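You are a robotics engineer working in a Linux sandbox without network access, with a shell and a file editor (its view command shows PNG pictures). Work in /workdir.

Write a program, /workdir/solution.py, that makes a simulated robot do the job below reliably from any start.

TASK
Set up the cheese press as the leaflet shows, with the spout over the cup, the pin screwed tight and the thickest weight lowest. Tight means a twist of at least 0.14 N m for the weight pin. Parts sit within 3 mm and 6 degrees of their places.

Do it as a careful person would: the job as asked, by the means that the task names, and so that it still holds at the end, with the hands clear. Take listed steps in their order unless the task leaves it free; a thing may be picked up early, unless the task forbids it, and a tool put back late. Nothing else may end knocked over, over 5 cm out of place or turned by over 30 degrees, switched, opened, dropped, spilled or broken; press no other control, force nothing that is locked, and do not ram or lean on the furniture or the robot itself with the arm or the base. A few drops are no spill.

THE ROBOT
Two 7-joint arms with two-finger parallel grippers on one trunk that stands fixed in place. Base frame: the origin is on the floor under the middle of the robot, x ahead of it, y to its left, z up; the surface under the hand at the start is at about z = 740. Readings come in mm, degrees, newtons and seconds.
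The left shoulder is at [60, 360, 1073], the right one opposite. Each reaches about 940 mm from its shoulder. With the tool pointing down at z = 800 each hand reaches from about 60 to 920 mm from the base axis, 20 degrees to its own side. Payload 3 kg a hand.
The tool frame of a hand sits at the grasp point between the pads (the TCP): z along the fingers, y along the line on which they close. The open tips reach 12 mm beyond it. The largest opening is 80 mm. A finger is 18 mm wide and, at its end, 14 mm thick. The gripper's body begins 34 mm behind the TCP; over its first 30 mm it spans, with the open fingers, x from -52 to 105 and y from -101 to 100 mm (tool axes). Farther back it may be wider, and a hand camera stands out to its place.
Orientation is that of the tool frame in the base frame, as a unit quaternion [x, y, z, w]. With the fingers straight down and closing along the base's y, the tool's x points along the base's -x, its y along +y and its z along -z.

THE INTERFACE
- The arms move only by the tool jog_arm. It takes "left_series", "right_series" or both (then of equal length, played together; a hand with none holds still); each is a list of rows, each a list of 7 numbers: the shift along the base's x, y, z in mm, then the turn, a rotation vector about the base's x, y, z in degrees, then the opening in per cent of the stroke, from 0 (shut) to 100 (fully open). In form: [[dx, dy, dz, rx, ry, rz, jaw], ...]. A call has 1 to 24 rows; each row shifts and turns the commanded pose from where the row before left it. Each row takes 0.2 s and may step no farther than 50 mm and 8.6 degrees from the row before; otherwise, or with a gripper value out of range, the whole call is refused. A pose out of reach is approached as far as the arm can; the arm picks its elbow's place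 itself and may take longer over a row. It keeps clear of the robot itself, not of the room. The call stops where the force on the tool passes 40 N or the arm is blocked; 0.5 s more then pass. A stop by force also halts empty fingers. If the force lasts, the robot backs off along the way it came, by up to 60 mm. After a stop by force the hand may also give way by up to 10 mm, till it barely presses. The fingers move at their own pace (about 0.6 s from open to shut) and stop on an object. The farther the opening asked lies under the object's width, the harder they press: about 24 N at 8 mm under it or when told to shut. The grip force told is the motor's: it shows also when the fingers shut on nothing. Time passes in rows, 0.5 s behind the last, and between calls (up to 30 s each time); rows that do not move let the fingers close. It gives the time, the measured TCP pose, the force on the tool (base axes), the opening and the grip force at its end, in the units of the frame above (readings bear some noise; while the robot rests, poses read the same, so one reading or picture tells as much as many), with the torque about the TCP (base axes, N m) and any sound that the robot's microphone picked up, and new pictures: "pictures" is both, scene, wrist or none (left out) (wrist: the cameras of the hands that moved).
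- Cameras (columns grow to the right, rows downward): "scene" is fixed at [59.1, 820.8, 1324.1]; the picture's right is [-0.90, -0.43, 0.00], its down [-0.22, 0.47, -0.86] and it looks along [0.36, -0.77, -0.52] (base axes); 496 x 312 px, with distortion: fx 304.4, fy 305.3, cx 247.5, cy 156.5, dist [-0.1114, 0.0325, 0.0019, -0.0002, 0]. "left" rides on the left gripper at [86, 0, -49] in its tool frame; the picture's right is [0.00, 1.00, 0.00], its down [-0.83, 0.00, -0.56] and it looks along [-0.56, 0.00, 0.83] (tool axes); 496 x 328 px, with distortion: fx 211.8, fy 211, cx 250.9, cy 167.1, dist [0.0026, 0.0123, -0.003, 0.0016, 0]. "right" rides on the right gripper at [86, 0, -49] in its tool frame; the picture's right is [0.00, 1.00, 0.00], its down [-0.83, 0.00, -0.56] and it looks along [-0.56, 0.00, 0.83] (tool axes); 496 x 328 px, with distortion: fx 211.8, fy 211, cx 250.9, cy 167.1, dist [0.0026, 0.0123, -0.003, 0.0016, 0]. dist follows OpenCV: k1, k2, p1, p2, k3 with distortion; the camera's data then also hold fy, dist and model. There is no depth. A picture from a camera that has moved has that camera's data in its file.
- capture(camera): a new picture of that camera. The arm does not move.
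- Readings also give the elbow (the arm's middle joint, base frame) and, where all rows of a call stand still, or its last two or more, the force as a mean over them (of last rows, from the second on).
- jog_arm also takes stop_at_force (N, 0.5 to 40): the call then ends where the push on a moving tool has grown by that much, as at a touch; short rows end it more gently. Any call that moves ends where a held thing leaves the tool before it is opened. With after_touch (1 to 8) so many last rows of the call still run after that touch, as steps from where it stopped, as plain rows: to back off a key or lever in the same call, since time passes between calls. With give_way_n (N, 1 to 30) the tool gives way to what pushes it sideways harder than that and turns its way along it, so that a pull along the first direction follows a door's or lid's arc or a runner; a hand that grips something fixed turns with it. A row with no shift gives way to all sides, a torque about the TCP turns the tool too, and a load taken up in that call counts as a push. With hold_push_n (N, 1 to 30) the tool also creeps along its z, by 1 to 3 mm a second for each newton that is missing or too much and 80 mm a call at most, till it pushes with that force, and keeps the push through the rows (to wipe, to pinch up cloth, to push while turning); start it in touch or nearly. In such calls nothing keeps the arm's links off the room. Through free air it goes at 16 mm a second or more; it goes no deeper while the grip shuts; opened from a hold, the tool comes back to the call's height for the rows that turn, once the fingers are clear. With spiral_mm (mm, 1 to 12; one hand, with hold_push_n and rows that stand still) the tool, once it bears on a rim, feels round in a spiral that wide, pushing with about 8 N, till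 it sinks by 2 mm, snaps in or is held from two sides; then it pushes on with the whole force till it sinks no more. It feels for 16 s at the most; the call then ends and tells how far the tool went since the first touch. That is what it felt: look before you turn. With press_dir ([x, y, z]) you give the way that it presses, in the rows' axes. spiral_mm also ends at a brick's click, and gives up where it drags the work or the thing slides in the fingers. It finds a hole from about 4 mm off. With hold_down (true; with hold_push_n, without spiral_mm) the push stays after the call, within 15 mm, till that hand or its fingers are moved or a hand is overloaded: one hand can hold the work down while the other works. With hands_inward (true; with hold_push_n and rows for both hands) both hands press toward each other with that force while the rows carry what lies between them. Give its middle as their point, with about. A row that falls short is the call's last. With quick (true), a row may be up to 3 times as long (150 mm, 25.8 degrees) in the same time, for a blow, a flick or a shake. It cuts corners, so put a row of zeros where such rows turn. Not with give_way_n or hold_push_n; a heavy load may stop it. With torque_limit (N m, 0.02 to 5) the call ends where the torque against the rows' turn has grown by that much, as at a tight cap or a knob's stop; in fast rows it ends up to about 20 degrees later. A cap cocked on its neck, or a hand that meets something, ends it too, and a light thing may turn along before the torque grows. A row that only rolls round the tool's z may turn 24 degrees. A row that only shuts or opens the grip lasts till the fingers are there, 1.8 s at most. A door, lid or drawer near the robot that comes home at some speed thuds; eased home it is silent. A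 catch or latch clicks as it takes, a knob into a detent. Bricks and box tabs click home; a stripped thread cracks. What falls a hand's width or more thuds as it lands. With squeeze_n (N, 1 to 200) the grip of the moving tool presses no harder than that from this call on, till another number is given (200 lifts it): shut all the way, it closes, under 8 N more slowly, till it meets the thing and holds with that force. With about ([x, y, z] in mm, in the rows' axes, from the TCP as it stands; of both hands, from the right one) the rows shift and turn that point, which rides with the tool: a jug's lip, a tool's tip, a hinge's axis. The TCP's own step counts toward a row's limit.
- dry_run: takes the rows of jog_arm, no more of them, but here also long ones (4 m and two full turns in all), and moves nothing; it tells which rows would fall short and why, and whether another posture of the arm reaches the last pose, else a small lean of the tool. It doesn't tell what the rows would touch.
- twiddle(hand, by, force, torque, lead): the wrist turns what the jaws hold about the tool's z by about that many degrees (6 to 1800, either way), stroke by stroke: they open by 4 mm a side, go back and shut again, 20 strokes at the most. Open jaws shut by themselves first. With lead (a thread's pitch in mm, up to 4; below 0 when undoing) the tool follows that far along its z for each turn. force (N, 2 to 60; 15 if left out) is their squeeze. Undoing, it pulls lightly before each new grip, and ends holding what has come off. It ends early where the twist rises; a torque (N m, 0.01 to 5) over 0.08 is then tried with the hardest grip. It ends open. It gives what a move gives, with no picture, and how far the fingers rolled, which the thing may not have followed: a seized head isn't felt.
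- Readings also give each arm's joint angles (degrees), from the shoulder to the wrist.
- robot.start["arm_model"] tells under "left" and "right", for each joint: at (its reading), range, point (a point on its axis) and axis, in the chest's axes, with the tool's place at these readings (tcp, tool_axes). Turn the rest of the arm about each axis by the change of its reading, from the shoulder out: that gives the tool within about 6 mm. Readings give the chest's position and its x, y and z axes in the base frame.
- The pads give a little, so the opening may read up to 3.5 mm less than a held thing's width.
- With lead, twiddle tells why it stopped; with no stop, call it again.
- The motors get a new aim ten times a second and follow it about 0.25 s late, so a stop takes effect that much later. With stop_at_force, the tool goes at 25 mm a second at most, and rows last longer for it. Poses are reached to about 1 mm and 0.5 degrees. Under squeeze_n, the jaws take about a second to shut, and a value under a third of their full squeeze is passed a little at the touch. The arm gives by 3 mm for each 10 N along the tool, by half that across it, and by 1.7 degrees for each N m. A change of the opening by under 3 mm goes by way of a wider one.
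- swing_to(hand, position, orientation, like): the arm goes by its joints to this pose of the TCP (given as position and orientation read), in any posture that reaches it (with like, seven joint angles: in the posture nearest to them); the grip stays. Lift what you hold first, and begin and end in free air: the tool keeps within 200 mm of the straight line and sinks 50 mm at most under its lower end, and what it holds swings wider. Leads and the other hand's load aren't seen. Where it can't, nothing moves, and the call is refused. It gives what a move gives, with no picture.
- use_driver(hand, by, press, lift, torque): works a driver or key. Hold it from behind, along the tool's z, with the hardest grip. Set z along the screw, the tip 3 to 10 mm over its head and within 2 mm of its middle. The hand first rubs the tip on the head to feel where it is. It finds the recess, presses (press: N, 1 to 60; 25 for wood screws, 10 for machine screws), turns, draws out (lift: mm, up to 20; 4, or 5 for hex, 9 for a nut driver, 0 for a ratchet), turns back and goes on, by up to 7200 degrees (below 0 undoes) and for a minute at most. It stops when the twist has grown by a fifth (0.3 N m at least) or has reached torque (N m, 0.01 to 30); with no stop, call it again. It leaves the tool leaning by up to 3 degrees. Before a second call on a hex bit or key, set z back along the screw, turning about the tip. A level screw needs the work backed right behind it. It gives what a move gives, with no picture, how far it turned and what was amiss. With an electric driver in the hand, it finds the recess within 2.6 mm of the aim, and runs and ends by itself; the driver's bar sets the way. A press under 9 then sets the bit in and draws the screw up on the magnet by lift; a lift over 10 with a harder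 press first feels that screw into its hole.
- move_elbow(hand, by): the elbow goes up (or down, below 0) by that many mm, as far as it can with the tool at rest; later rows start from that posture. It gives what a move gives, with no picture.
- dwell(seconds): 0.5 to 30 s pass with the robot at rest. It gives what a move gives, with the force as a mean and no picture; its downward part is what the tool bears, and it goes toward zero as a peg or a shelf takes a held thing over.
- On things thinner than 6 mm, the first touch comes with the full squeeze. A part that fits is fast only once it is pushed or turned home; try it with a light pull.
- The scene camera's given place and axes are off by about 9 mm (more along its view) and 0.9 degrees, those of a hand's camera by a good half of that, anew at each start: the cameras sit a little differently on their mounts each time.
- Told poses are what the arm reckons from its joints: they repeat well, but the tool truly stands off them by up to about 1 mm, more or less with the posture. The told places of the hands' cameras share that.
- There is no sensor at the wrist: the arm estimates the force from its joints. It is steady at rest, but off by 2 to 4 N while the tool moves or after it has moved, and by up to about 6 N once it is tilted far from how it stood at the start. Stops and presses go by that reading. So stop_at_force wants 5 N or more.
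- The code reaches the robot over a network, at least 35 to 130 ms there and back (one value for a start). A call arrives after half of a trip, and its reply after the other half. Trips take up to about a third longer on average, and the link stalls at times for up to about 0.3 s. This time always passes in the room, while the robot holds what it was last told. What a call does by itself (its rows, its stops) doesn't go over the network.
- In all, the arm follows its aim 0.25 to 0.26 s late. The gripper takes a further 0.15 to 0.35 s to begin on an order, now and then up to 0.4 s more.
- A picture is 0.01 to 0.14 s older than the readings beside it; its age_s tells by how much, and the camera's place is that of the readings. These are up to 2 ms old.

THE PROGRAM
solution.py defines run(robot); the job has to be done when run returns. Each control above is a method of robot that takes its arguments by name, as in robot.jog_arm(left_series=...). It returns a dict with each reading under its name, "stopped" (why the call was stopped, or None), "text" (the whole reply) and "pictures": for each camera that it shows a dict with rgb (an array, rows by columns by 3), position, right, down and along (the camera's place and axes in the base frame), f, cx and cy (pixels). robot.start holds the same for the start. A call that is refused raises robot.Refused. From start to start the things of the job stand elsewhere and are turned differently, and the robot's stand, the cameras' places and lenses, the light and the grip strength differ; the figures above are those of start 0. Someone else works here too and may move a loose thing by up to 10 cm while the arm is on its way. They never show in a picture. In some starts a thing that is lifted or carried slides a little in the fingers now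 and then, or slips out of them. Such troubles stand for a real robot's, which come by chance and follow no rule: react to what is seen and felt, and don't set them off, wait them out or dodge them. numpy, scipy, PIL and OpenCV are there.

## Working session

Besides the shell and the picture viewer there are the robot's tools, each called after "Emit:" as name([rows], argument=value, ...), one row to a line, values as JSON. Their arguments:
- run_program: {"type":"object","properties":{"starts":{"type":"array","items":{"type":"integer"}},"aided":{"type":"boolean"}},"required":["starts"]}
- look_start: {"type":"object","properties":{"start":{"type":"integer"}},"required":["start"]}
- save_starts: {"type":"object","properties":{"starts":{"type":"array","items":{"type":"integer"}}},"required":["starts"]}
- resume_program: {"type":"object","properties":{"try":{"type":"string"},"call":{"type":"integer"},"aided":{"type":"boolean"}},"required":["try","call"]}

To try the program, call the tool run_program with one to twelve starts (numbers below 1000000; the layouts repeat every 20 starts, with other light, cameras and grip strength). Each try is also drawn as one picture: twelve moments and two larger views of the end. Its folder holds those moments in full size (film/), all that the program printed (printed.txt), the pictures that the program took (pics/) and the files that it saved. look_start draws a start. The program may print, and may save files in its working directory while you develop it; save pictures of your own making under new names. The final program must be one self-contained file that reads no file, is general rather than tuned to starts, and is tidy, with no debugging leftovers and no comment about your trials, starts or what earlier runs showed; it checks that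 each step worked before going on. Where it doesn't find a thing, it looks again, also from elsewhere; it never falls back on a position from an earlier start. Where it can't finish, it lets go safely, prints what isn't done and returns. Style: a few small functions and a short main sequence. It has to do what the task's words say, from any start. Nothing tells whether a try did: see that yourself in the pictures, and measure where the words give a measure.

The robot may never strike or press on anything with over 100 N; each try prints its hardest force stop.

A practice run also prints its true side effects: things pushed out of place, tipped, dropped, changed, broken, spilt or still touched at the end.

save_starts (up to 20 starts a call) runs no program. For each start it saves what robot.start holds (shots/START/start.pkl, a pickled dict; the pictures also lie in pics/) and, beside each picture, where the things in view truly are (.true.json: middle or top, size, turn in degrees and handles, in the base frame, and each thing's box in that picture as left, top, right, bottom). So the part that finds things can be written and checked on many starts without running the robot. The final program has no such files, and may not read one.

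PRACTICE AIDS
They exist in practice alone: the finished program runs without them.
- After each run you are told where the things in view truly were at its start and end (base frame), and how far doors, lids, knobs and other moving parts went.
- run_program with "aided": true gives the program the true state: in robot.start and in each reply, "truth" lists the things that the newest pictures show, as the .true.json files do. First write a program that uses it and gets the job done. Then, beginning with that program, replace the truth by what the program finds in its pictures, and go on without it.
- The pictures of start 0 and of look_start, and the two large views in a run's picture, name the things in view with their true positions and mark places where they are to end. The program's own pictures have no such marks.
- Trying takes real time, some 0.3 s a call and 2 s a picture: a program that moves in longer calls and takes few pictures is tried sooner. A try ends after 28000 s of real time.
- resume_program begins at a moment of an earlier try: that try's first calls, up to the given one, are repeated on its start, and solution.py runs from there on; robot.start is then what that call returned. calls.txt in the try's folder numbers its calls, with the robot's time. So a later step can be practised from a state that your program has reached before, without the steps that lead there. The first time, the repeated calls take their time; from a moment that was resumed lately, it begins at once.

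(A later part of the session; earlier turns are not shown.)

View /workdir/pics/sheet_scene1.png

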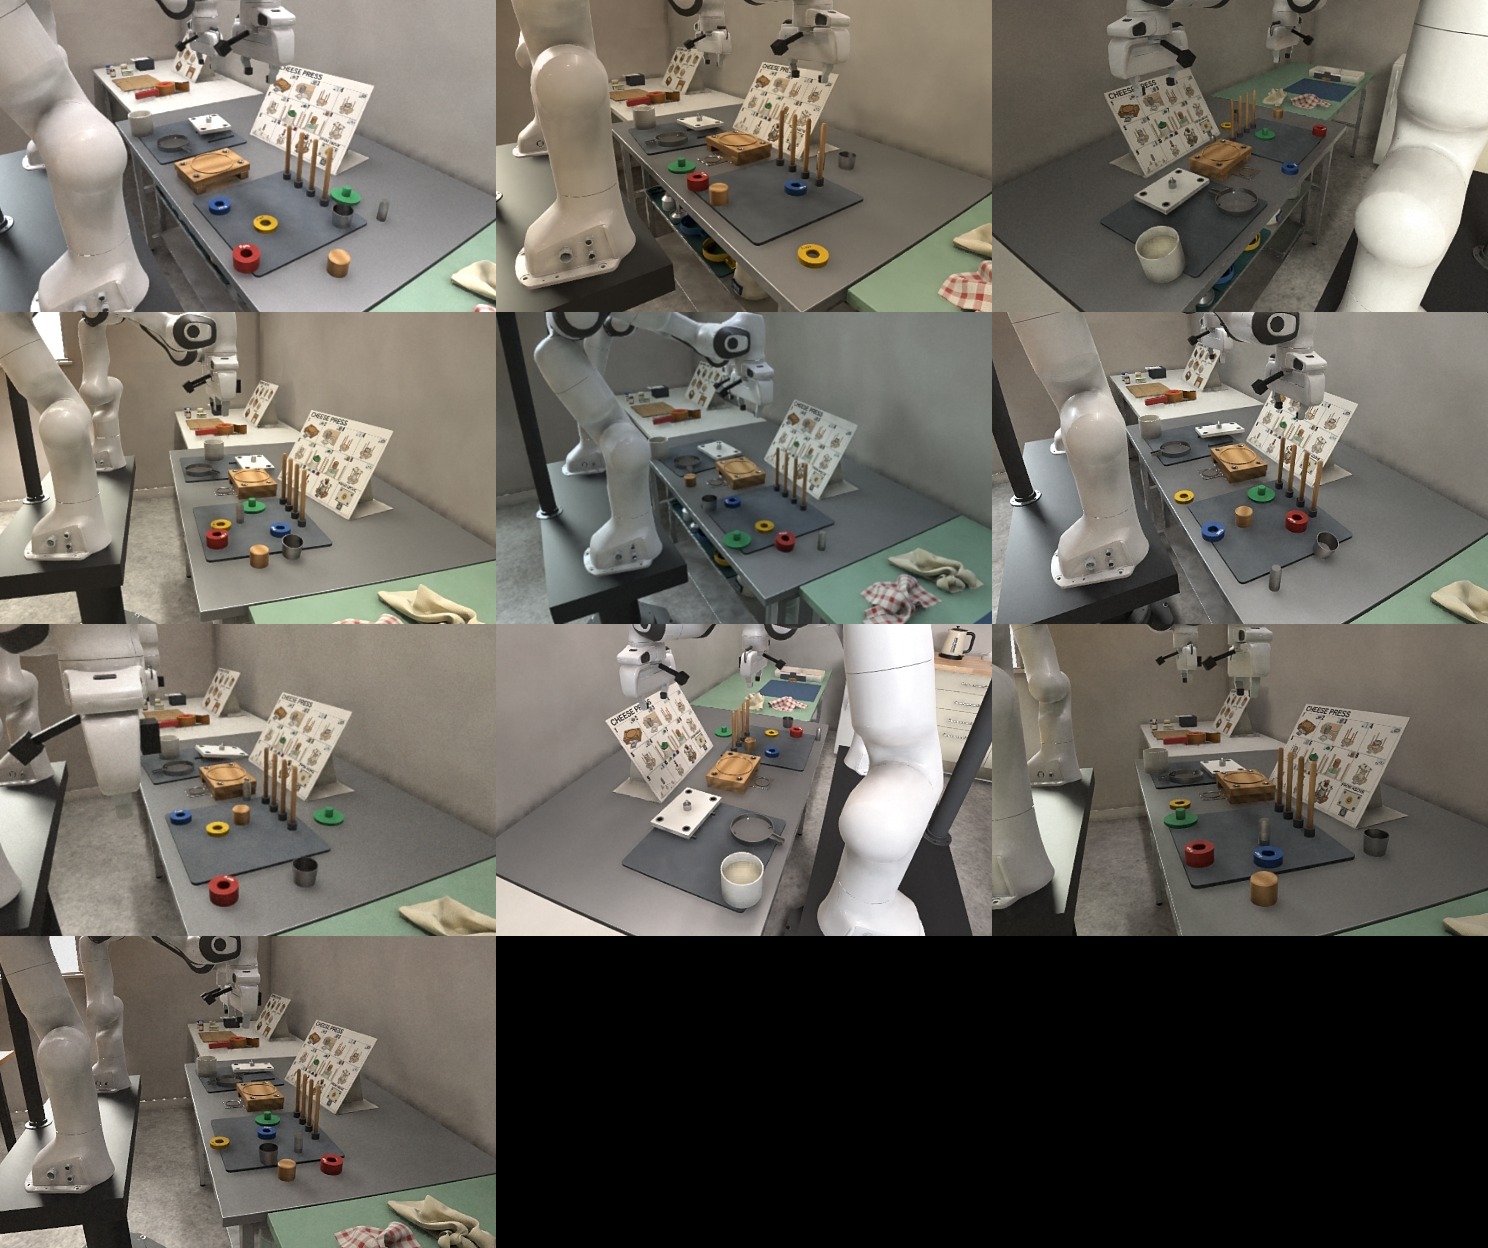

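```bash
cd /workdir; mkdir -p dev; cat > dev/base0.py <<'E'
import numpy as np, pickle, json
from scipy.spatial.transform import Rotation as Rot
from PIL import Image
DOWN = np.diag([-1., 1., -1.])
def rv(x=0,y=0,z=0): return Rot.from_rotvec(np.radians([x,y,z])).as_matrix()
class Arm:
    def __init__(s, robot, side):
        s.r=robot; s.side=side; s.last=robot.start; s.sync(); s.jaw=100
    def sync(s):
        s.p=np.array(s.last[s.side+'_position'],float); s.R=Rot.from_quat(s.last[s.side+'_orientation']).as_matrix()
    def go(s,p=None,R=None,jaw=None,step=40,**kw):
        p=s.p if p is None else np.array(p,float); R=s.R if R is None else R
        if jaw is not None: s.jaw=jaw
        d=p-s.p; w=np.degrees(Rot.from_matrix(R@s.R.T).as_rotvec())
        n=max(1,int(np.ceil(max(np.linalg.norm(d)/step,np.linalg.norm(w)/8))))
        rows=[[*map(float,d/n),*map(float,w/n),s.jaw]]*n
        for i in range(0,n,24):
            s.last=s.r.jog_arm(**{s.side+'_series':rows[i:i+24]},**kw)
            if s.last['stopped']: print('STOP',s.last['text']); break
        s.sync(); return s.last
    def shot(s,name):
        r=s.r.capture(camera=s.side); pic=r['pictures'][s.side]
        pickle.dump(r,open(name+'.pkl','wb'))
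        return pic
def cam_pose(pos, pitch, yaw=0):
    "tool pose for camera at pos looking pitch deg below the horizon along yaw"
    R=rv(z=yaw)@rv(y=-(55.7-pitch))@DOWN
    return np.array(pos)-R@np.array([86,0,-49.]),R
E
cat dev/base0.py > solution.py; cat >> solution.py <<'E'
def run(robot):
    L=Arm(robot,'left'); A=Arm(robot,'right')
    r=L.go([450,400,1100]); print(r['text']); print({k:v for k,v in r.items() if k not in('text','pictures')})
    c=np.array([761,-61,873.])
    A.go(*cam_pose([520,-61,1020],30)); A.shot('l0')
    A.go(*cam_pose([560,-61,1000],30)); A.shot('l1')
    print(A.last['text'])
E
```

```text
(no output)
```

Emit:
run_program(starts=[17], aided=true)

```text
start 17: the program ran to its end; ended at 7 s after 5 calls; force stops 0; side effects: none; picture: runs/003_start17/film.png
truly, at the start (base frame, mm): press base middle [463.0, -82.0, 767.0], turned -90.0 degrees; guide post middle [567.0, -252.0, 834.0], turned -90.0 degrees; guide post middle [567.0, -307.0, 834.0], turned -90.0 degrees; guide post middle [567.0, -362.0, 834.0], turned -90.0 degrees; guide post middle [567.0, -417.0, 834.0], turned -90.0 degrees; drip tray middle [329.0, 178.0, 758.0], turned -102.0 degrees; filled cheese mould middle [305.0, 371.0, 788.0], turned -149.0 degrees; mould follower middle [679.0, -414.0, 757.0], turned -146.0 degrees; pusher block middle [514.0, -302.0, 768.0], turned 89.0 degrees; press plate middle [549.0, 172.0, 780.0], turned 85.0 degrees; thick weight middle [360.0, -504.0, 763.0], turned -49.0 degrees; medium weight middle [415.0, -285.0, 757.0], turned 153.0 degrees; thin weight middle [466.0, -466.0, 754.0], turned -55.0 degrees; whey cup middle [423.0, -607.0, 761.0], turned 53.0 degrees; weight pin middle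 [260.0, -510.0, 769.0], turned -81.0 degrees; leaflet middle [761.0, -61.0, 873.0], turned -89.0 degrees
truly, at the end (base frame, mm): press base middle [463.0, -82.0, 767.0], turned -90.0 degrees; guide post middle [567.0, -252.0, 834.0], turned -90.0 degrees; guide post middle [567.0, -307.0, 834.0], turned -90.0 degrees; guide post middle [567.0, -362.0, 834.0], turned -90.0 degrees; guide post middle [567.0, -417.0, 834.0], turned -90.0 degrees; drip tray middle [329.0, 178.0, 758.0], turned -102.0 degrees; filled cheese mould middle [305.0, 371.0, 788.0], turned -149.0 degrees; mould follower middle [679.0, -414.0, 757.0], turned -146.0 degrees; pusher block middle [514.0, -302.0, 768.0], turned 89.0 degrees; press plate middle [549.0, 172.0, 780.0], turned 85.0 degrees; thick weight middle [360.0, -504.0, 763.0], turned -49.0 degrees; medium weight middle [415.0, -285.0, 757.0], turned 153.0 degrees; thin weight middle [466.0, -466.0, 754.0], turned -55.0 degrees; whey cup middle [423.0, -607.0, 761.0], turned 53.0 degrees; weight pin middle [260.0, -510.0, 769.0], turned -81.0 degrees; leaflet middle [761.0, -61.0, 873.0], turned -89.0 degrees
 [748.0, 920.0]}, {'name': 'guide post', 'centre': [567.0, -417.0, 834.0], 'size': [14.0, 14.0, 172.0], 'yaw': -90.0, 'tilt': 0, 'foot_top_z': [748.0, 920.0]}, {'name': 'drip tray', 'centre': [329.0, 178.0, 758.0], 'size': [120.0, 156.0, 20.0], 'yaw': -102.0, 'tilt': 0, 'foot_top_z': [748.0, 768.0]}, {'name': 'filled cheese mould', 'centre': [305.0, 371.0, 788.0], 'size': [94.0, 94.0, 80.0], 'yaw': -149.0, 'tilt': 0, 'foot_top_z': [748.0, 828.0]}, {'name': 'mould follower', 'centre': [679.0, -414.0, 757.0], 'size': [84.0, 84.0, 34.0], 'yaw': -146.0, 'tilt': 0, 'foot_top_z': [740.0, 774.0]}, {'name': 'pusher block', 'centre':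 [514.0, -302.0, 768.0], 'size': [46.0, 46.0, 40.0], 'yaw': 89.0, 'tilt': 0, 'foot_top_z': [748.0, 788.0]}, {'name': 'press plate', 'centre': [549.0, 172.0, 780.0], 'size': [190.0, 128.0, 46.0], 'yaw': 85.0, 'tilt': 0, 'foot_top_z': [757.0, 803.0]}, {'name': 'thick weight', 'centre': [360.0, -504.0, 763.0], 'size': [58.0, 58.0, 30.0], 'yaw': -49.0, 'tilt': 0, 'foot_top_z': [748.0, 778.0]}, {'name': 'medium weight', 'centre': [415.0, -285.0, 757.0], 'size': [58.0, 58.0, 18.0], 'yaw': 153.0, 'tilt': 0, 'foot_top_z': [748.0, 766.0]}, {'name': 'thin weight', 'centre': [466.0, -466.0, 754.0], 'size': [58.0, 58.0, 12.0], 'yaw': -55.0, 'tilt': 0, 'foot_top_z': [748.0, 760.0]}, {'name': 'whey cup', 'centre': [423.0, -607.0, 761.0], 'size': [54.0, 54.0, 42.0], 'yaw': 53.0, 'tilt': 0, 'foot_top_z': [740.0, 782.0]}, {'name': 'weight pin', 'centre': [260.0, -510.0, 769.0], 'size': [24.0, 24.0, 58.0], 'yaw': -81.0, 'tilt': 0, 'foot_top_z': [740.0, 798.0]}, {'name': 'parts board', 'centre': [442.0, -372.0, 754.0], 'size': [330.0, 340.0, 28.0], 'yaw': -90.0, 'tilt': 0, 'foot_top_z': [740.0, 768.0]}]}
time: 6.4
left_position: [450.1, 399.7, 1100.4]
left_orientation: [0.0, 1.0, 0.0, 0.0]
left_force: [-1.2, -0.4, -0.9]
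left_torque: [-0.1, -0.14, -0.1]
left_finger_gap: 80.1
left_grasp_force: 0.0
left_joint angles: [5.4, -29.2, -10.0, 142.9, -5.3, 66.0, -1.1]
left_elbow: [-21.8, 381.9, 1388.0]
right_position: [658.8, -62.0, 993.6]
right_orientation: [0.002, 0.975, -0.001, 0.221]
right_force: [-0.1, 1.4, 0.1]
right_torque: [-0.31, 0.05, -0.11]
right_finger_gap: 80.1
right_grasp_force: 0.1
right_joint angles: [13.3, 17.8, 14.4, 114.2, -33.1, 29.3, 52.8]
right_elbow: [223.1, -300.0, 1350.0]
right joints allow a turn about the tool's z of: [70.0, -280.0]
chest position: [0.1, -0.0, 1073.1]
chest axes: [[1.0, 0.0001, 0.0], [-0.0001, 1.0, 0.0], [0.0, 0.0, 1.0]]
```

```bash
cd /workdir; ls -R runs/003_start17; cat runs/003_start17/calls.txt; python3 -c "
from PIL import Image; import glob
f=sorted(glob.glob('runs/003_start17/pics/*right.png'))[-1]
Image.open(f).rotate(180).resize((1488,984),Image.LANCZOS).save('pics/v.png')"
```

```text
runs/003_start17:
calls.txt
film
film.png
l0.pkl
l1.pkl
pics
printed.txt
solution.py

runs/003_start17/film:
00_0s.png
01_0s.png
02_0s.png
03_5s.png
04_5s.png
05_5s.png
06_5s.png
07_5s.png
08_5s.png
09_7s.png
10_7s.png
11_7s.png

runs/003_start17/pics:
000_left.json
000_left.png
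000_right.json
000_right.png
000_scene.json
000_scene.png
004_right.json
004_right.png
006_right.json
006_right.png
1 2.6 s jog_arm
2 5.2 s jog_arm
3 5.3 s capture
4 6.4 s jog_arm
5 6.5 s capture
```

View /workdir/pics/v.png

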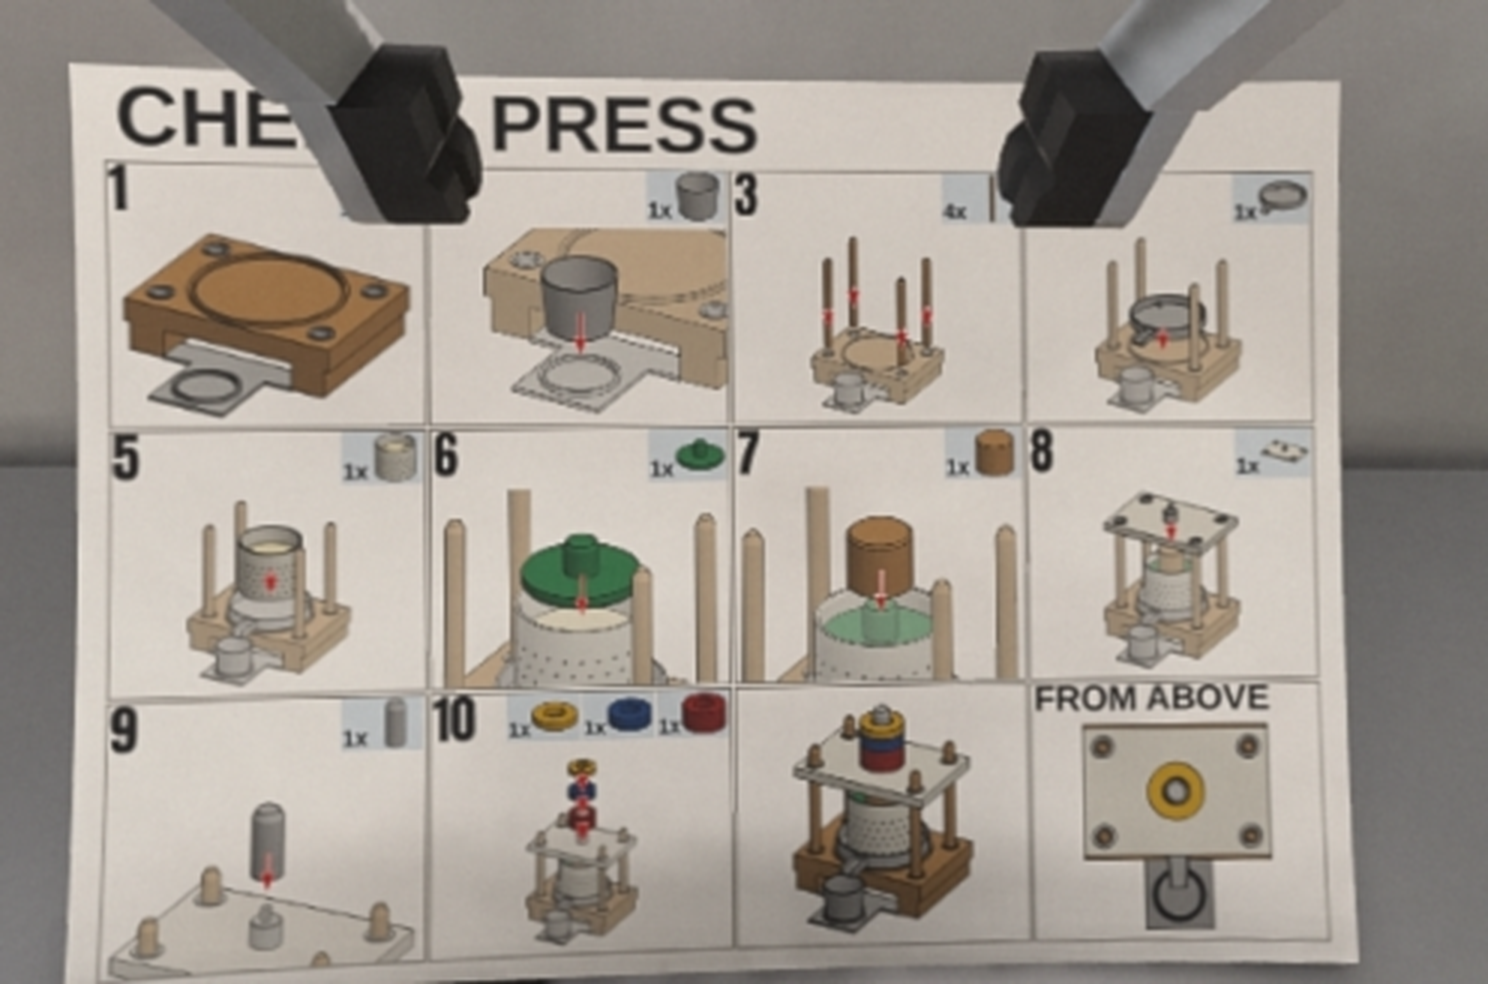

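```bash
cd /workdir; cat dev/base0.py > solution.py; cat >> solution.py <<'E'
def look(A,name,target,dist,pitch,yaw=0):
    d=rv(z=yaw)@np.array([np.cos(np.radians(pitch)),0,-np.sin(np.radians(pitch))])
    p,R=cam_pose(np.array(target)-dist*d,pitch,yaw)
    A.go(p,R); A.shot(name); print(name,p.round(),A.p.round())
def run(robot):
    L=Arm(robot,'left'); A=Arm(robot,'right')
    L.go([400,450,1100])
    A.go([450,-200,1080])
    for i,(y,z) in enumerate([(60,935),(-60,935),(-180,935),(60,860),(-60,860)]):
        x=745+(z-873)*0.55
        look(A,f'leaf{i}',[x,y,z],150,35)
    A.go([450,-100,1080],DOWN)
    look(A,'base0',[490,-82,794],170,90)
    look(A,'base1',[490,-82,794],190,56)
    look(A,'base2',[400,-82,750],170,80)
    look(A,'base3',[400,-82,760],200,35)
    A.go([400,-300,1050],DOWN)
    look(A,'post0',[567,-335,770],250,35)
    look(A,'post1',[567,-335,900],170,35)
    A.go([400,-400,1050],DOWN)
    look(A,'w0',[440,-480,760],170,56)
    look(A,'cup0',[423,-607,760],150,56)
    look(A,'pin0',[260,-510,770],150,70,-30)
    A.go([500,-500,1050],DOWN)
    look(A,'fol0',[679,-414,760],170,56,30)
    A.go([500,-400,1050],DOWN)
    look(L,'tray0',[329,178,758],170,90)
    look(L,'tray1',[329,178,758],170,56)
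    L.go([350,300,1000],DOWN)
    look(L,'mould0',[305,371,820],160,90)
    look(L,'mould1',[305,371,800],180,56)
    L.go([450,200,1000],DOWN)
    look(L,'plate0',[549,172,780],170,90)
    look(L,'plate1',[549,172,780],180,40)
    L.go([450,200,1000],DOWN)
E
```

```text
(no output)
```

Emit:
run_program(starts=[17])

```text
start 17: the program ran to its end; ended at 64 s after 52 calls; force stops 0; side effects: none; picture: runs/004_start17/film.png
truly, at the start (base frame, mm): press base middle [463.0, -82.0, 767.0], turned -90.0 degrees; guide post middle [567.0, -252.0, 834.0], turned -90.0 degrees; guide post middle [567.0, -307.0, 834.0], turned -90.0 degrees; guide post middle [567.0, -362.0, 834.0], turned -90.0 degrees; guide post middle [567.0, -417.0, 834.0], turned -90.0 degrees; drip tray middle [329.0, 178.0, 758.0], turned -102.0 degrees; filled cheese mould middle [305.0, 371.0, 788.0], turned -149.0 degrees; mould follower middle [679.0, -414.0, 757.0], turned -146.0 degrees; pusher block middle [514.0, -302.0, 768.0], turned 89.0 degrees; press plate middle [549.0, 172.0, 780.0], turned 85.0 degrees; thick weight middle [360.0, -504.0, 763.0], turned -49.0 degrees; medium weight middle [415.0, -285.0, 757.0], turned 153.0 degrees; thin weight middle [466.0, -466.0, 754.0], turned -55.0 degrees; whey cup middle [423.0, -607.0, 761.0], turned 53.0 degrees; weight pin middle [260.0, -510.0, 769.0], turned -81.0 degrees; leaflet middle [761.0, -61.0, 873.0], turned -89.0 degrees
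truly, at the end (base frame, mm): press base middle [375.0, -61.0, 767.0], turned -92.0 degrees; guide post middle [567.0, -252.0, 834.0], turned -90.0 degrees; guide post middle [567.0, -307.0, 834.0], turned -90.0 degrees; guide post middle [567.0, -362.0, 834.0], turned -90.0 degrees; guide post middle [567.0, -417.0, 834.0], turned -90.0 degrees; drip tray middle [329.0, 178.0, 758.0], turned -102.0 degrees; filled cheese mould middle [305.0, 371.0, 788.0], turned -149.0 degrees; mould follower middle [679.0, -414.0, 757.0], turned -146.0 degrees; pusher block middle [514.0, -302.0, 768.0], turned 89.0 degrees; press plate middle [549.0, 172.0, 780.0], turned 85.0 degrees; thick weight middle [360.0, -504.0, 763.0], turned -49.0 degrees; medium weight middle [415.0, -285.0, 757.0], turned 153.0 degrees; thin weight middle [466.0, -466.0, 754.0], turned -55.0 degrees; whey cup middle [423.0, -607.0, 761.0], turned 53.0 degrees; weight pin middle [260.0, -510.0, 769.0], turned -81.0 degrees; parts board middle [443.0, 248.0, 748.0], turned -93.0 degrees
leaf0 [ 754.   60. 1006.] [ 754.   60. 1006.]
leaf1 [ 754.  -60. 1006.] [ 754.  -60. 1005.]
leaf2 [ 754. -180. 1006.] [ 754. -179. 1007.]
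leaf3 [713.  60. 931.] [713.  59. 930.]
leaf4 [713. -60. 931.] [713. -58. 930.]
base0 [533. -82. 875.] [533. -82. 876.]
base1 [469. -82. 902.] [470. -83. 901.]
base2 [429. -82. 837.] [428. -81. 838.]
base3 [334. -82. 859.] [333. -82. 859.]
post0 [ 460. -335.  898.] [ 460. -336.  898.]
post1 [ 526. -335.  982.] [ 526. -335.  983.]
w0 [ 431. -480.  851.] [ 430. -480.  852.]
cup0 [ 425. -607.  835.] [ 425. -608.  835.]
pin0 [ 277. -520.  842.] [ 277. -520.  842.]
fol0 [ 671. -419.  851.] [ 670. -419.  851.]
tray0 [372. 178. 839.] [372. 179. 839.]
tray1 [320. 178. 849.] [321. 178. 849.]
mould0 [348. 371. 891.] [348. 371. 891.]
mould1 [290. 371. 900.] [300. 371. 899.]
plate0 [592. 172. 861.] [591. 172. 861.]
plate1 [507. 172. 872.] [507. 173. 872.]
```

```bash
cd /workdir; cat > dev/sheet.py <<'E'
import sys,pickle,numpy as np
from PIL import Image, ImageDraw
def load(f):
    if f.endswith('.pkl'):
        r=pickle.load(open(f,'rb')); pic=list(r['pictures'].values())[0] if 'pictures' in r else r
        return Image.fromarray(pic['rgb'])
    return Image.open(f).convert('RGB')
def sheet(files,cols=2,scale=1.5,rot=True,out='/workdir/pics/v.png'):
    ims=[load(f) for f in files]
    w,h=int(ims[0].width*scale),int(ims[0].height*scale)
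    W=Image.new('RGB',(w*cols,h*((len(ims)+cols-1)//cols)))
    for i,(f,im) in enumerate(zip(files,ims)):
        if rot and 'scene' not in f and 'film' not in f: im=im.rotate(180)
        im=im.resize((w,h),Image.LANCZOS); ImageDraw.Draw(im).text((3,3),f.split('/')[-1],fill=(255,255,0))
        W.paste(im,(w*(i%cols),h*(i//cols)))
    W.save(out)
if __name__=='__main__':
    sheet(sys.argv[4:],int(sys.argv[1]),float(sys.argv[2]),out='/workdir/pics/'+sys.argv[3]+'.png')
E
cd runs/004_start17; python3 ../../dev/sheet.py 2 1.6 v1 base?.pkl; python3 ../../dev/sheet.py 2 1.6 v2 post?.pkl w0.pkl cup0.pkl pin0.pkl fol0.pkl;  python3 ../../dev/sheet.py 2 1.6 v3 tray?.pkl mould?.pkl plate?.pkl
```

```text
(no output)
```

View /workdir/pics/v1.png

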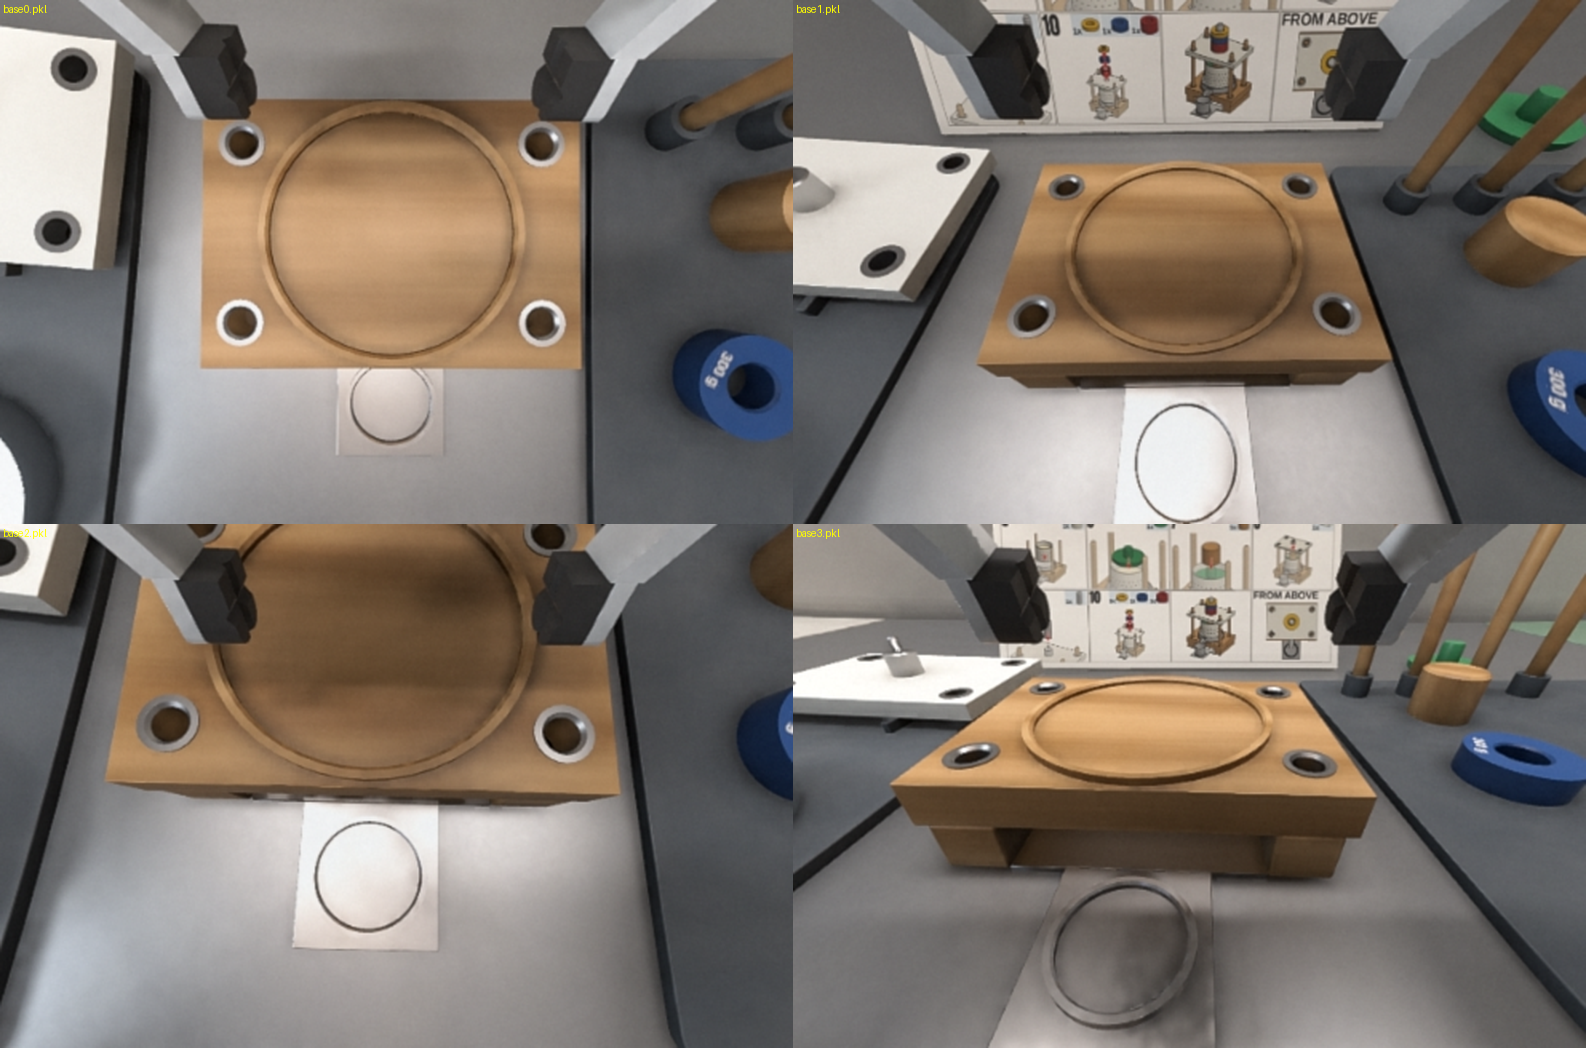

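View /workdir/pics/v2.png

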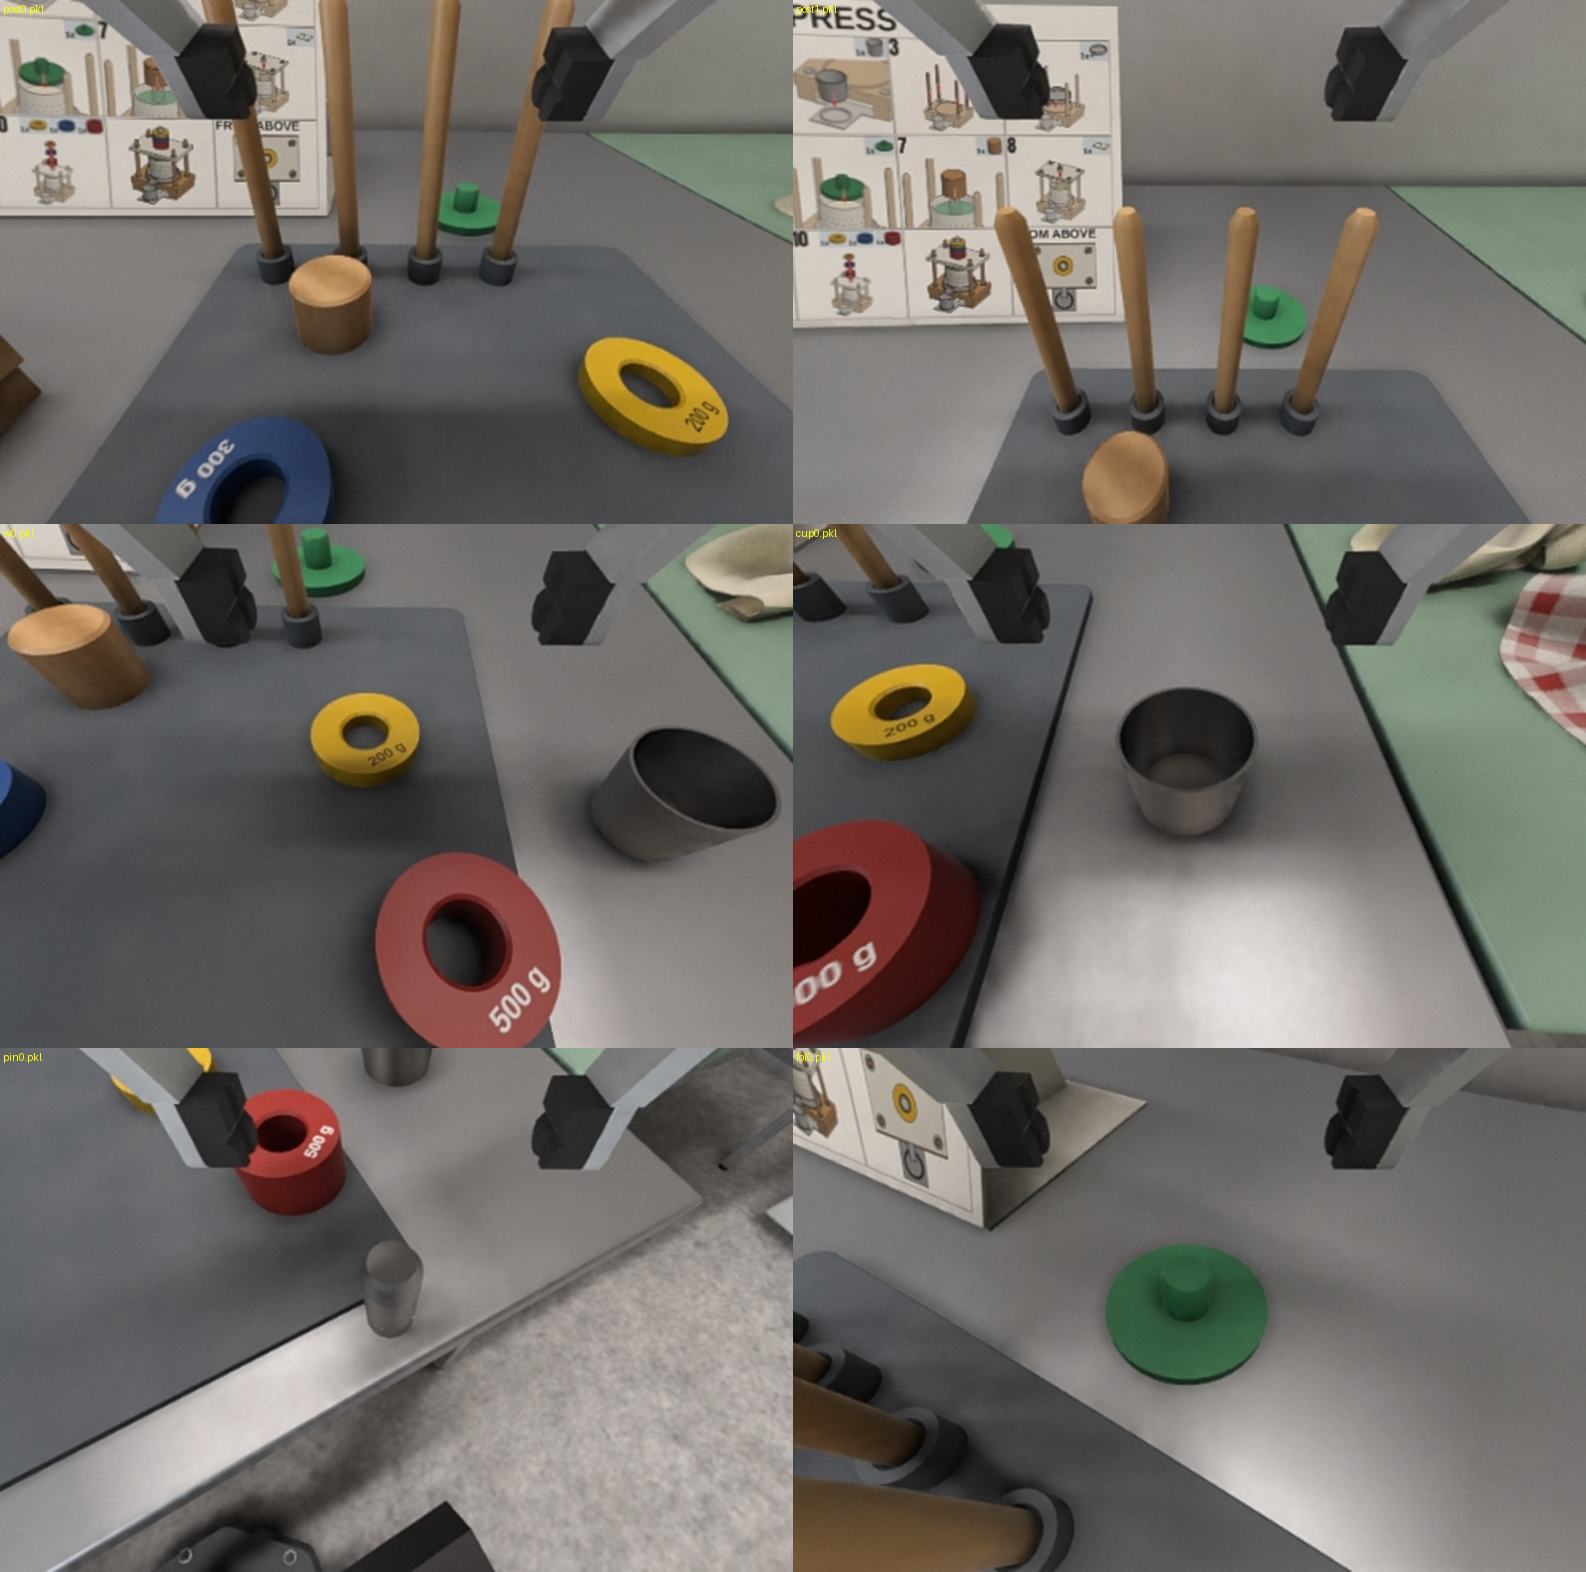

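View /workdir/pics/v3.png

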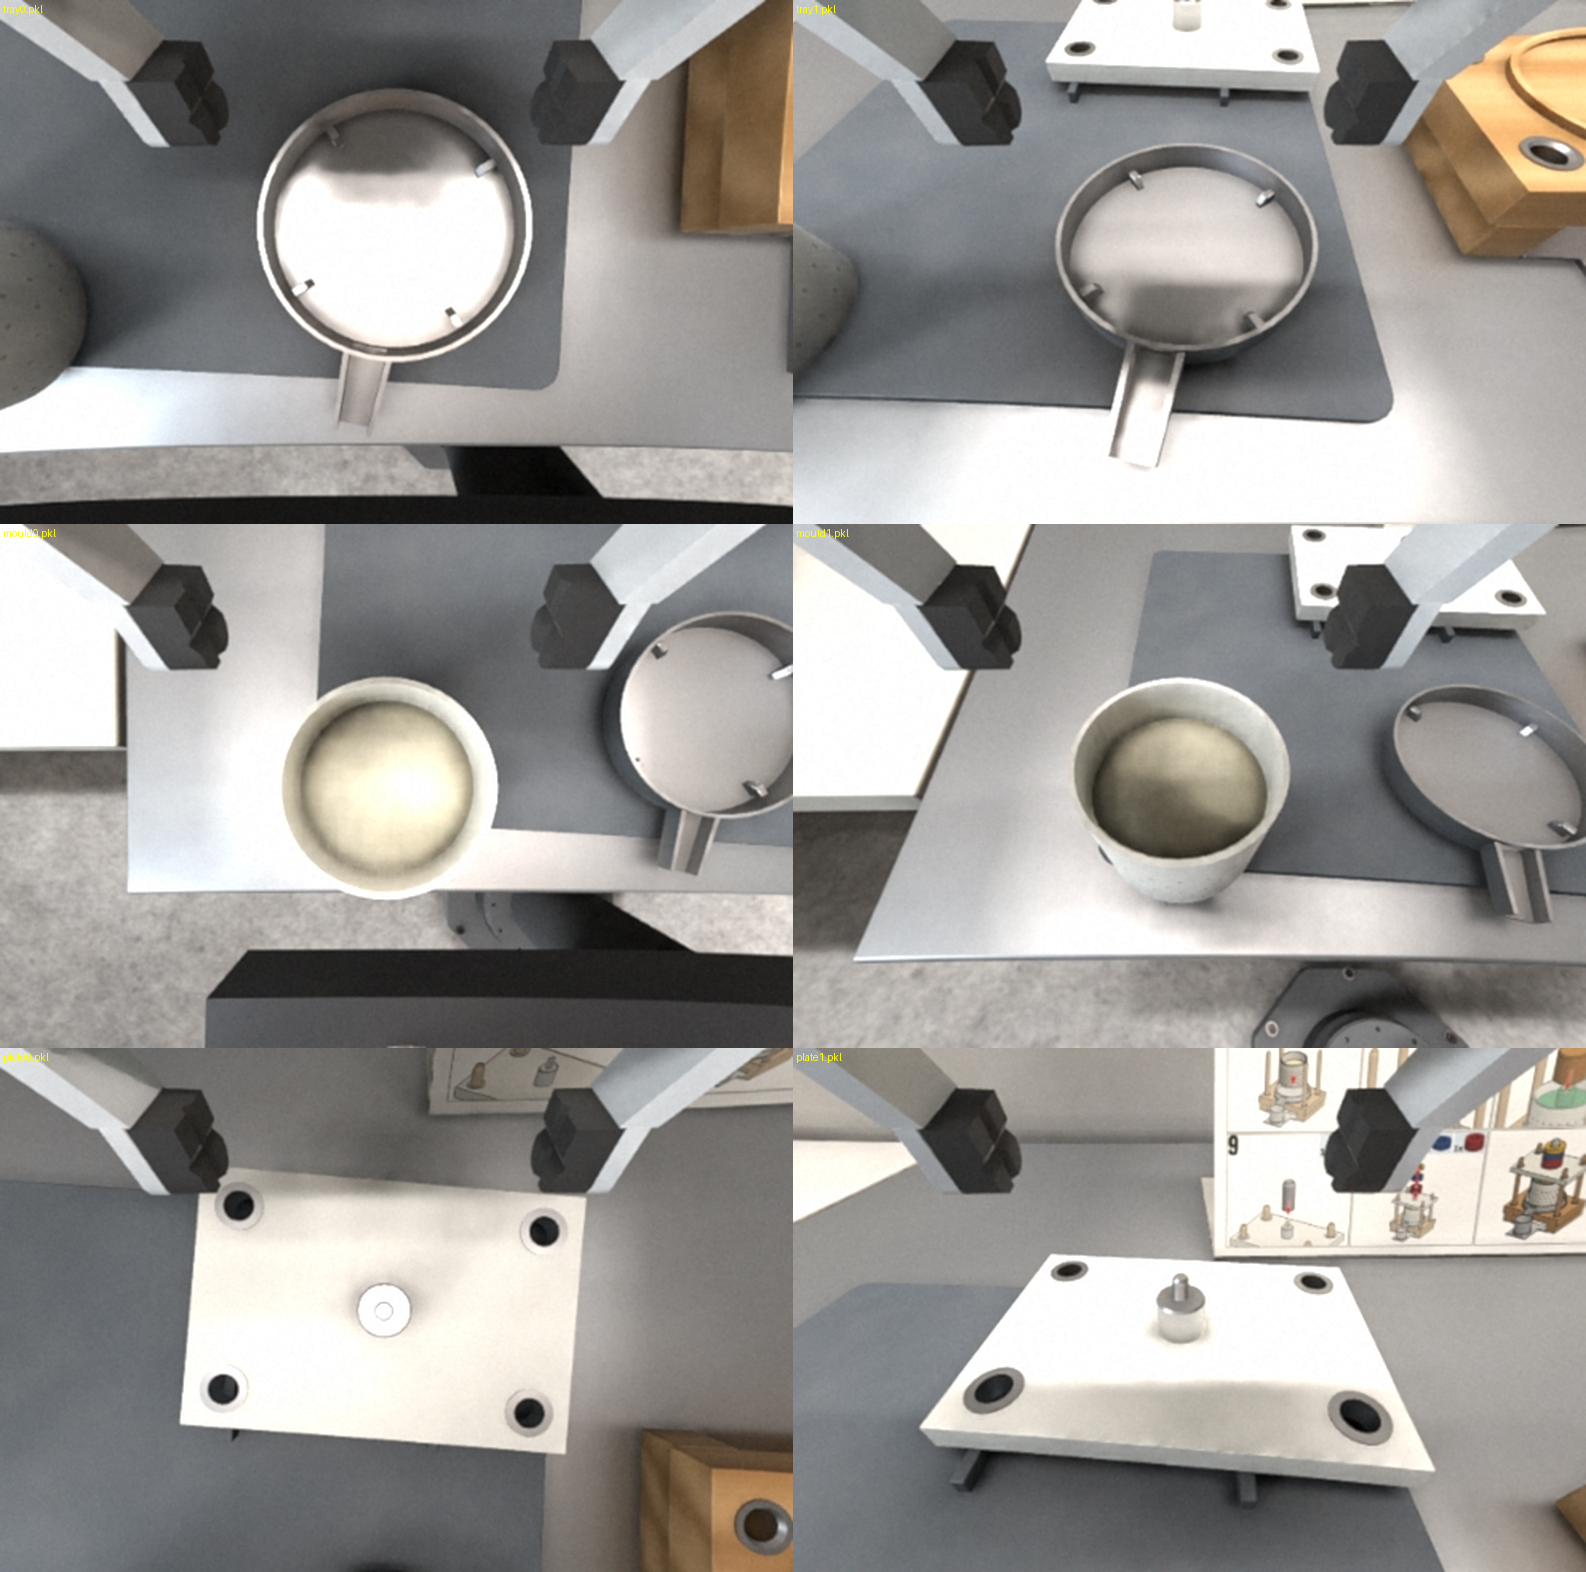

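```bash
cd /workdir/runs/004_start17; python3 ../../dev/sheet.py 2 1.6 v1 leaf0.pkl leaf1.pkl leaf2.pkl leaf4.pkl; cd /workdir; cat dev/base0.py > solution.py; cat >> solution.py <<'E'
def run(robot):
    L=Arm(robot,'left'); A=Arm(robot,'right')
    L.go([400,400,1150]); A.go([520,-230,1000],DOWN)
    # left camera looks toward -y
    p,R=cam_pose([520,130,1130],20,-90)
    L.go(p,R); print(L.last['text'])
    for i,yaw in enumerate([0,45,-45,-90,-135,-180,-225,-270]):
        if yaw==-45: A.go(None,DOWN)
        A.go(None,rv(z=-yaw)@DOWN); r=L.shot(f'h{i}'); print(yaw,A.last['right_joint angles'],A.last['text'].split('\n')[-3])
E
```

```text
(no output)
```

Emit:
run_program(starts=[4], aided=true)

```text
start 4: the program ran to its end; ended at 21 s after 20 calls; force stops 0; side effects: none; picture: runs/005_start4/film.png
truly, at the start (base frame, mm): press base middle [644.0, 55.0, 767.0], turned -90.0 degrees; guide post middle [767.0, -102.0, 834.0], turned -90.0 degrees; guide post middle [767.0, -157.0, 834.0], turned -90.0 degrees; guide post middle [767.0, -212.0, 834.0], turned -90.0 degrees; guide post middle [767.0, -267.0, 834.0], turned -90.0 degrees; drip tray middle [559.0, 327.0, 758.0], turned 66.0 degrees; filled cheese mould middle [561.0, 503.0, 788.0], turned 80.0 degrees; mould follower middle [657.0, -117.0, 765.0], turned -90.0 degrees; pusher block middle [724.0, -323.0, 768.0], turned -32.0 degrees; press plate middle [755.0, 285.0, 780.0], turned 83.0 degrees; thick weight middle [567.0, -358.0, 763.0], turned 148.0 degrees; medium weight middle [555.0, -225.0, 757.0], turned 31.0 degrees; thin weight middle [474.0, -309.0, 754.0], turned -174.0 degrees; whey cup middle [809.0, -440.0, 761.0], turned -20.0 degrees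; weight pin middle [693.0, -435.0, 769.0], turned -27.0 degrees; parts board middle [642.0, -222.0, 754.0], turned -90.0 degrees
truly, at the end (base frame, mm): press base middle [644.0, 55.0, 767.0], turned -90.0 degrees; guide post middle [767.0, -102.0, 834.0], turned -90.0 degrees; guide post middle [767.0, -157.0, 834.0], turned -90.0 degrees; guide post middle [767.0, -212.0, 834.0], turned -90.0 degrees; guide post middle [767.0, -267.0, 834.0], turned -90.0 degrees; mould follower middle [657.0, -117.0, 765.0], turned -90.0 degrees; pusher block middle [724.0, -323.0, 768.0], turned -32.0 degrees; thick weight middle [567.0, -358.0, 763.0], turned 148.0 degrees; medium weight middle [555.0, -225.0, 757.0], turned 31.0 degrees; thin weight middle [474.0, -309.0, 754.0], turned -174.0 degrees; whey cup middle [809.0, -440.0, 761.0], turned -20.0 degrees; weight pin middle [693.0, -435.0, 769.0], turned -27.0 degrees; parts board middle [642.0, -222.0, 754.0], turned -90.0 degrees
time: 5.6
left_position: [520.5, 31.3, 1140.4]
left_orientation: [0.673, 0.675, -0.214, 0.214]
left_force: [-0.8, 0.4, -1.1]
left_torque: [-0.31, 0.16, 0.0]
left_finger_gap: 79.9
left_grasp_force: 0.1
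left_joint angles: [39.4, -7.4, -10.6, 123.3, 37.9, 52.2, -81.9]
left_elbow: [99.9, 345.9, 1397.0]
right_position: [519.8, -230.0, 1000.0]
right_orientation: [0.0, 1.0, 0.0, 0.0]
right_force: [-0.7, -1.6, -0.5]
right_torque: [0.26, -0.07, 0.06]
right_finger_gap: 79.9
right_grasp_force: 0.1
right_joint angles: [12.0, -6.6, 3.8, 137.4, 0.6, 49.1, 15.3]
right_elbow: [103.9, -344.9, 1396.2]
left joints allow a turn about the tool's z of: [130.0, -200.0]
chest position: [0.1, 0.2, 1073.0]
chest axes: [[1.0, 0.0, 0.0], [0.0, 1.0, -0.0001], [0.0, 0.0001, 1.0]]
0 [12.0, -6.5, 3.8, 137.4, 0.6, 49.1, 15.3] right joints allow a turn about the tool's z of: [100.0, -220.0]
45 [9.3, -6.6, 6.6, 137.6, 0.5, 48.8, 60.8] right joints allow a turn about the tool's z of: [60.0, -270.0]
-45 [14.0, -6.6, 1.7, 137.6, 0.3, 48.9, -29.6] right joints allow a turn about the tool's z of: [150.0, -180.0]
-90 [16.4, -6.7, -0.5, 137.7, -0.4, 48.8, -74.0] right joints allow a turn about the tool's z of: [190.0, -130.0]
-135 [18.8, -6.4, -3.0, 137.3, -0.3, 49.4, -118.8] right joints allow a turn about the tool's z of: [240.0, -90.0]
-180 [21.1, -6.8, -5.3, 137.8, -0.8, 48.5, -163.8] right joints allow a turn about the tool's z of: [280.0, -40.0]
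-225 [23.5, -6.6, -7.6, 137.5, -1.6, 49.2, -208.0] right joints allow a turn about the tool's z of: [330.0, 0.0]
-270 [108.1, -68.1, -77.1, 131.6, -65.1, 84.8, -208.8] right joints allow a turn about the tool's z of: [360.0, 0.0]
```

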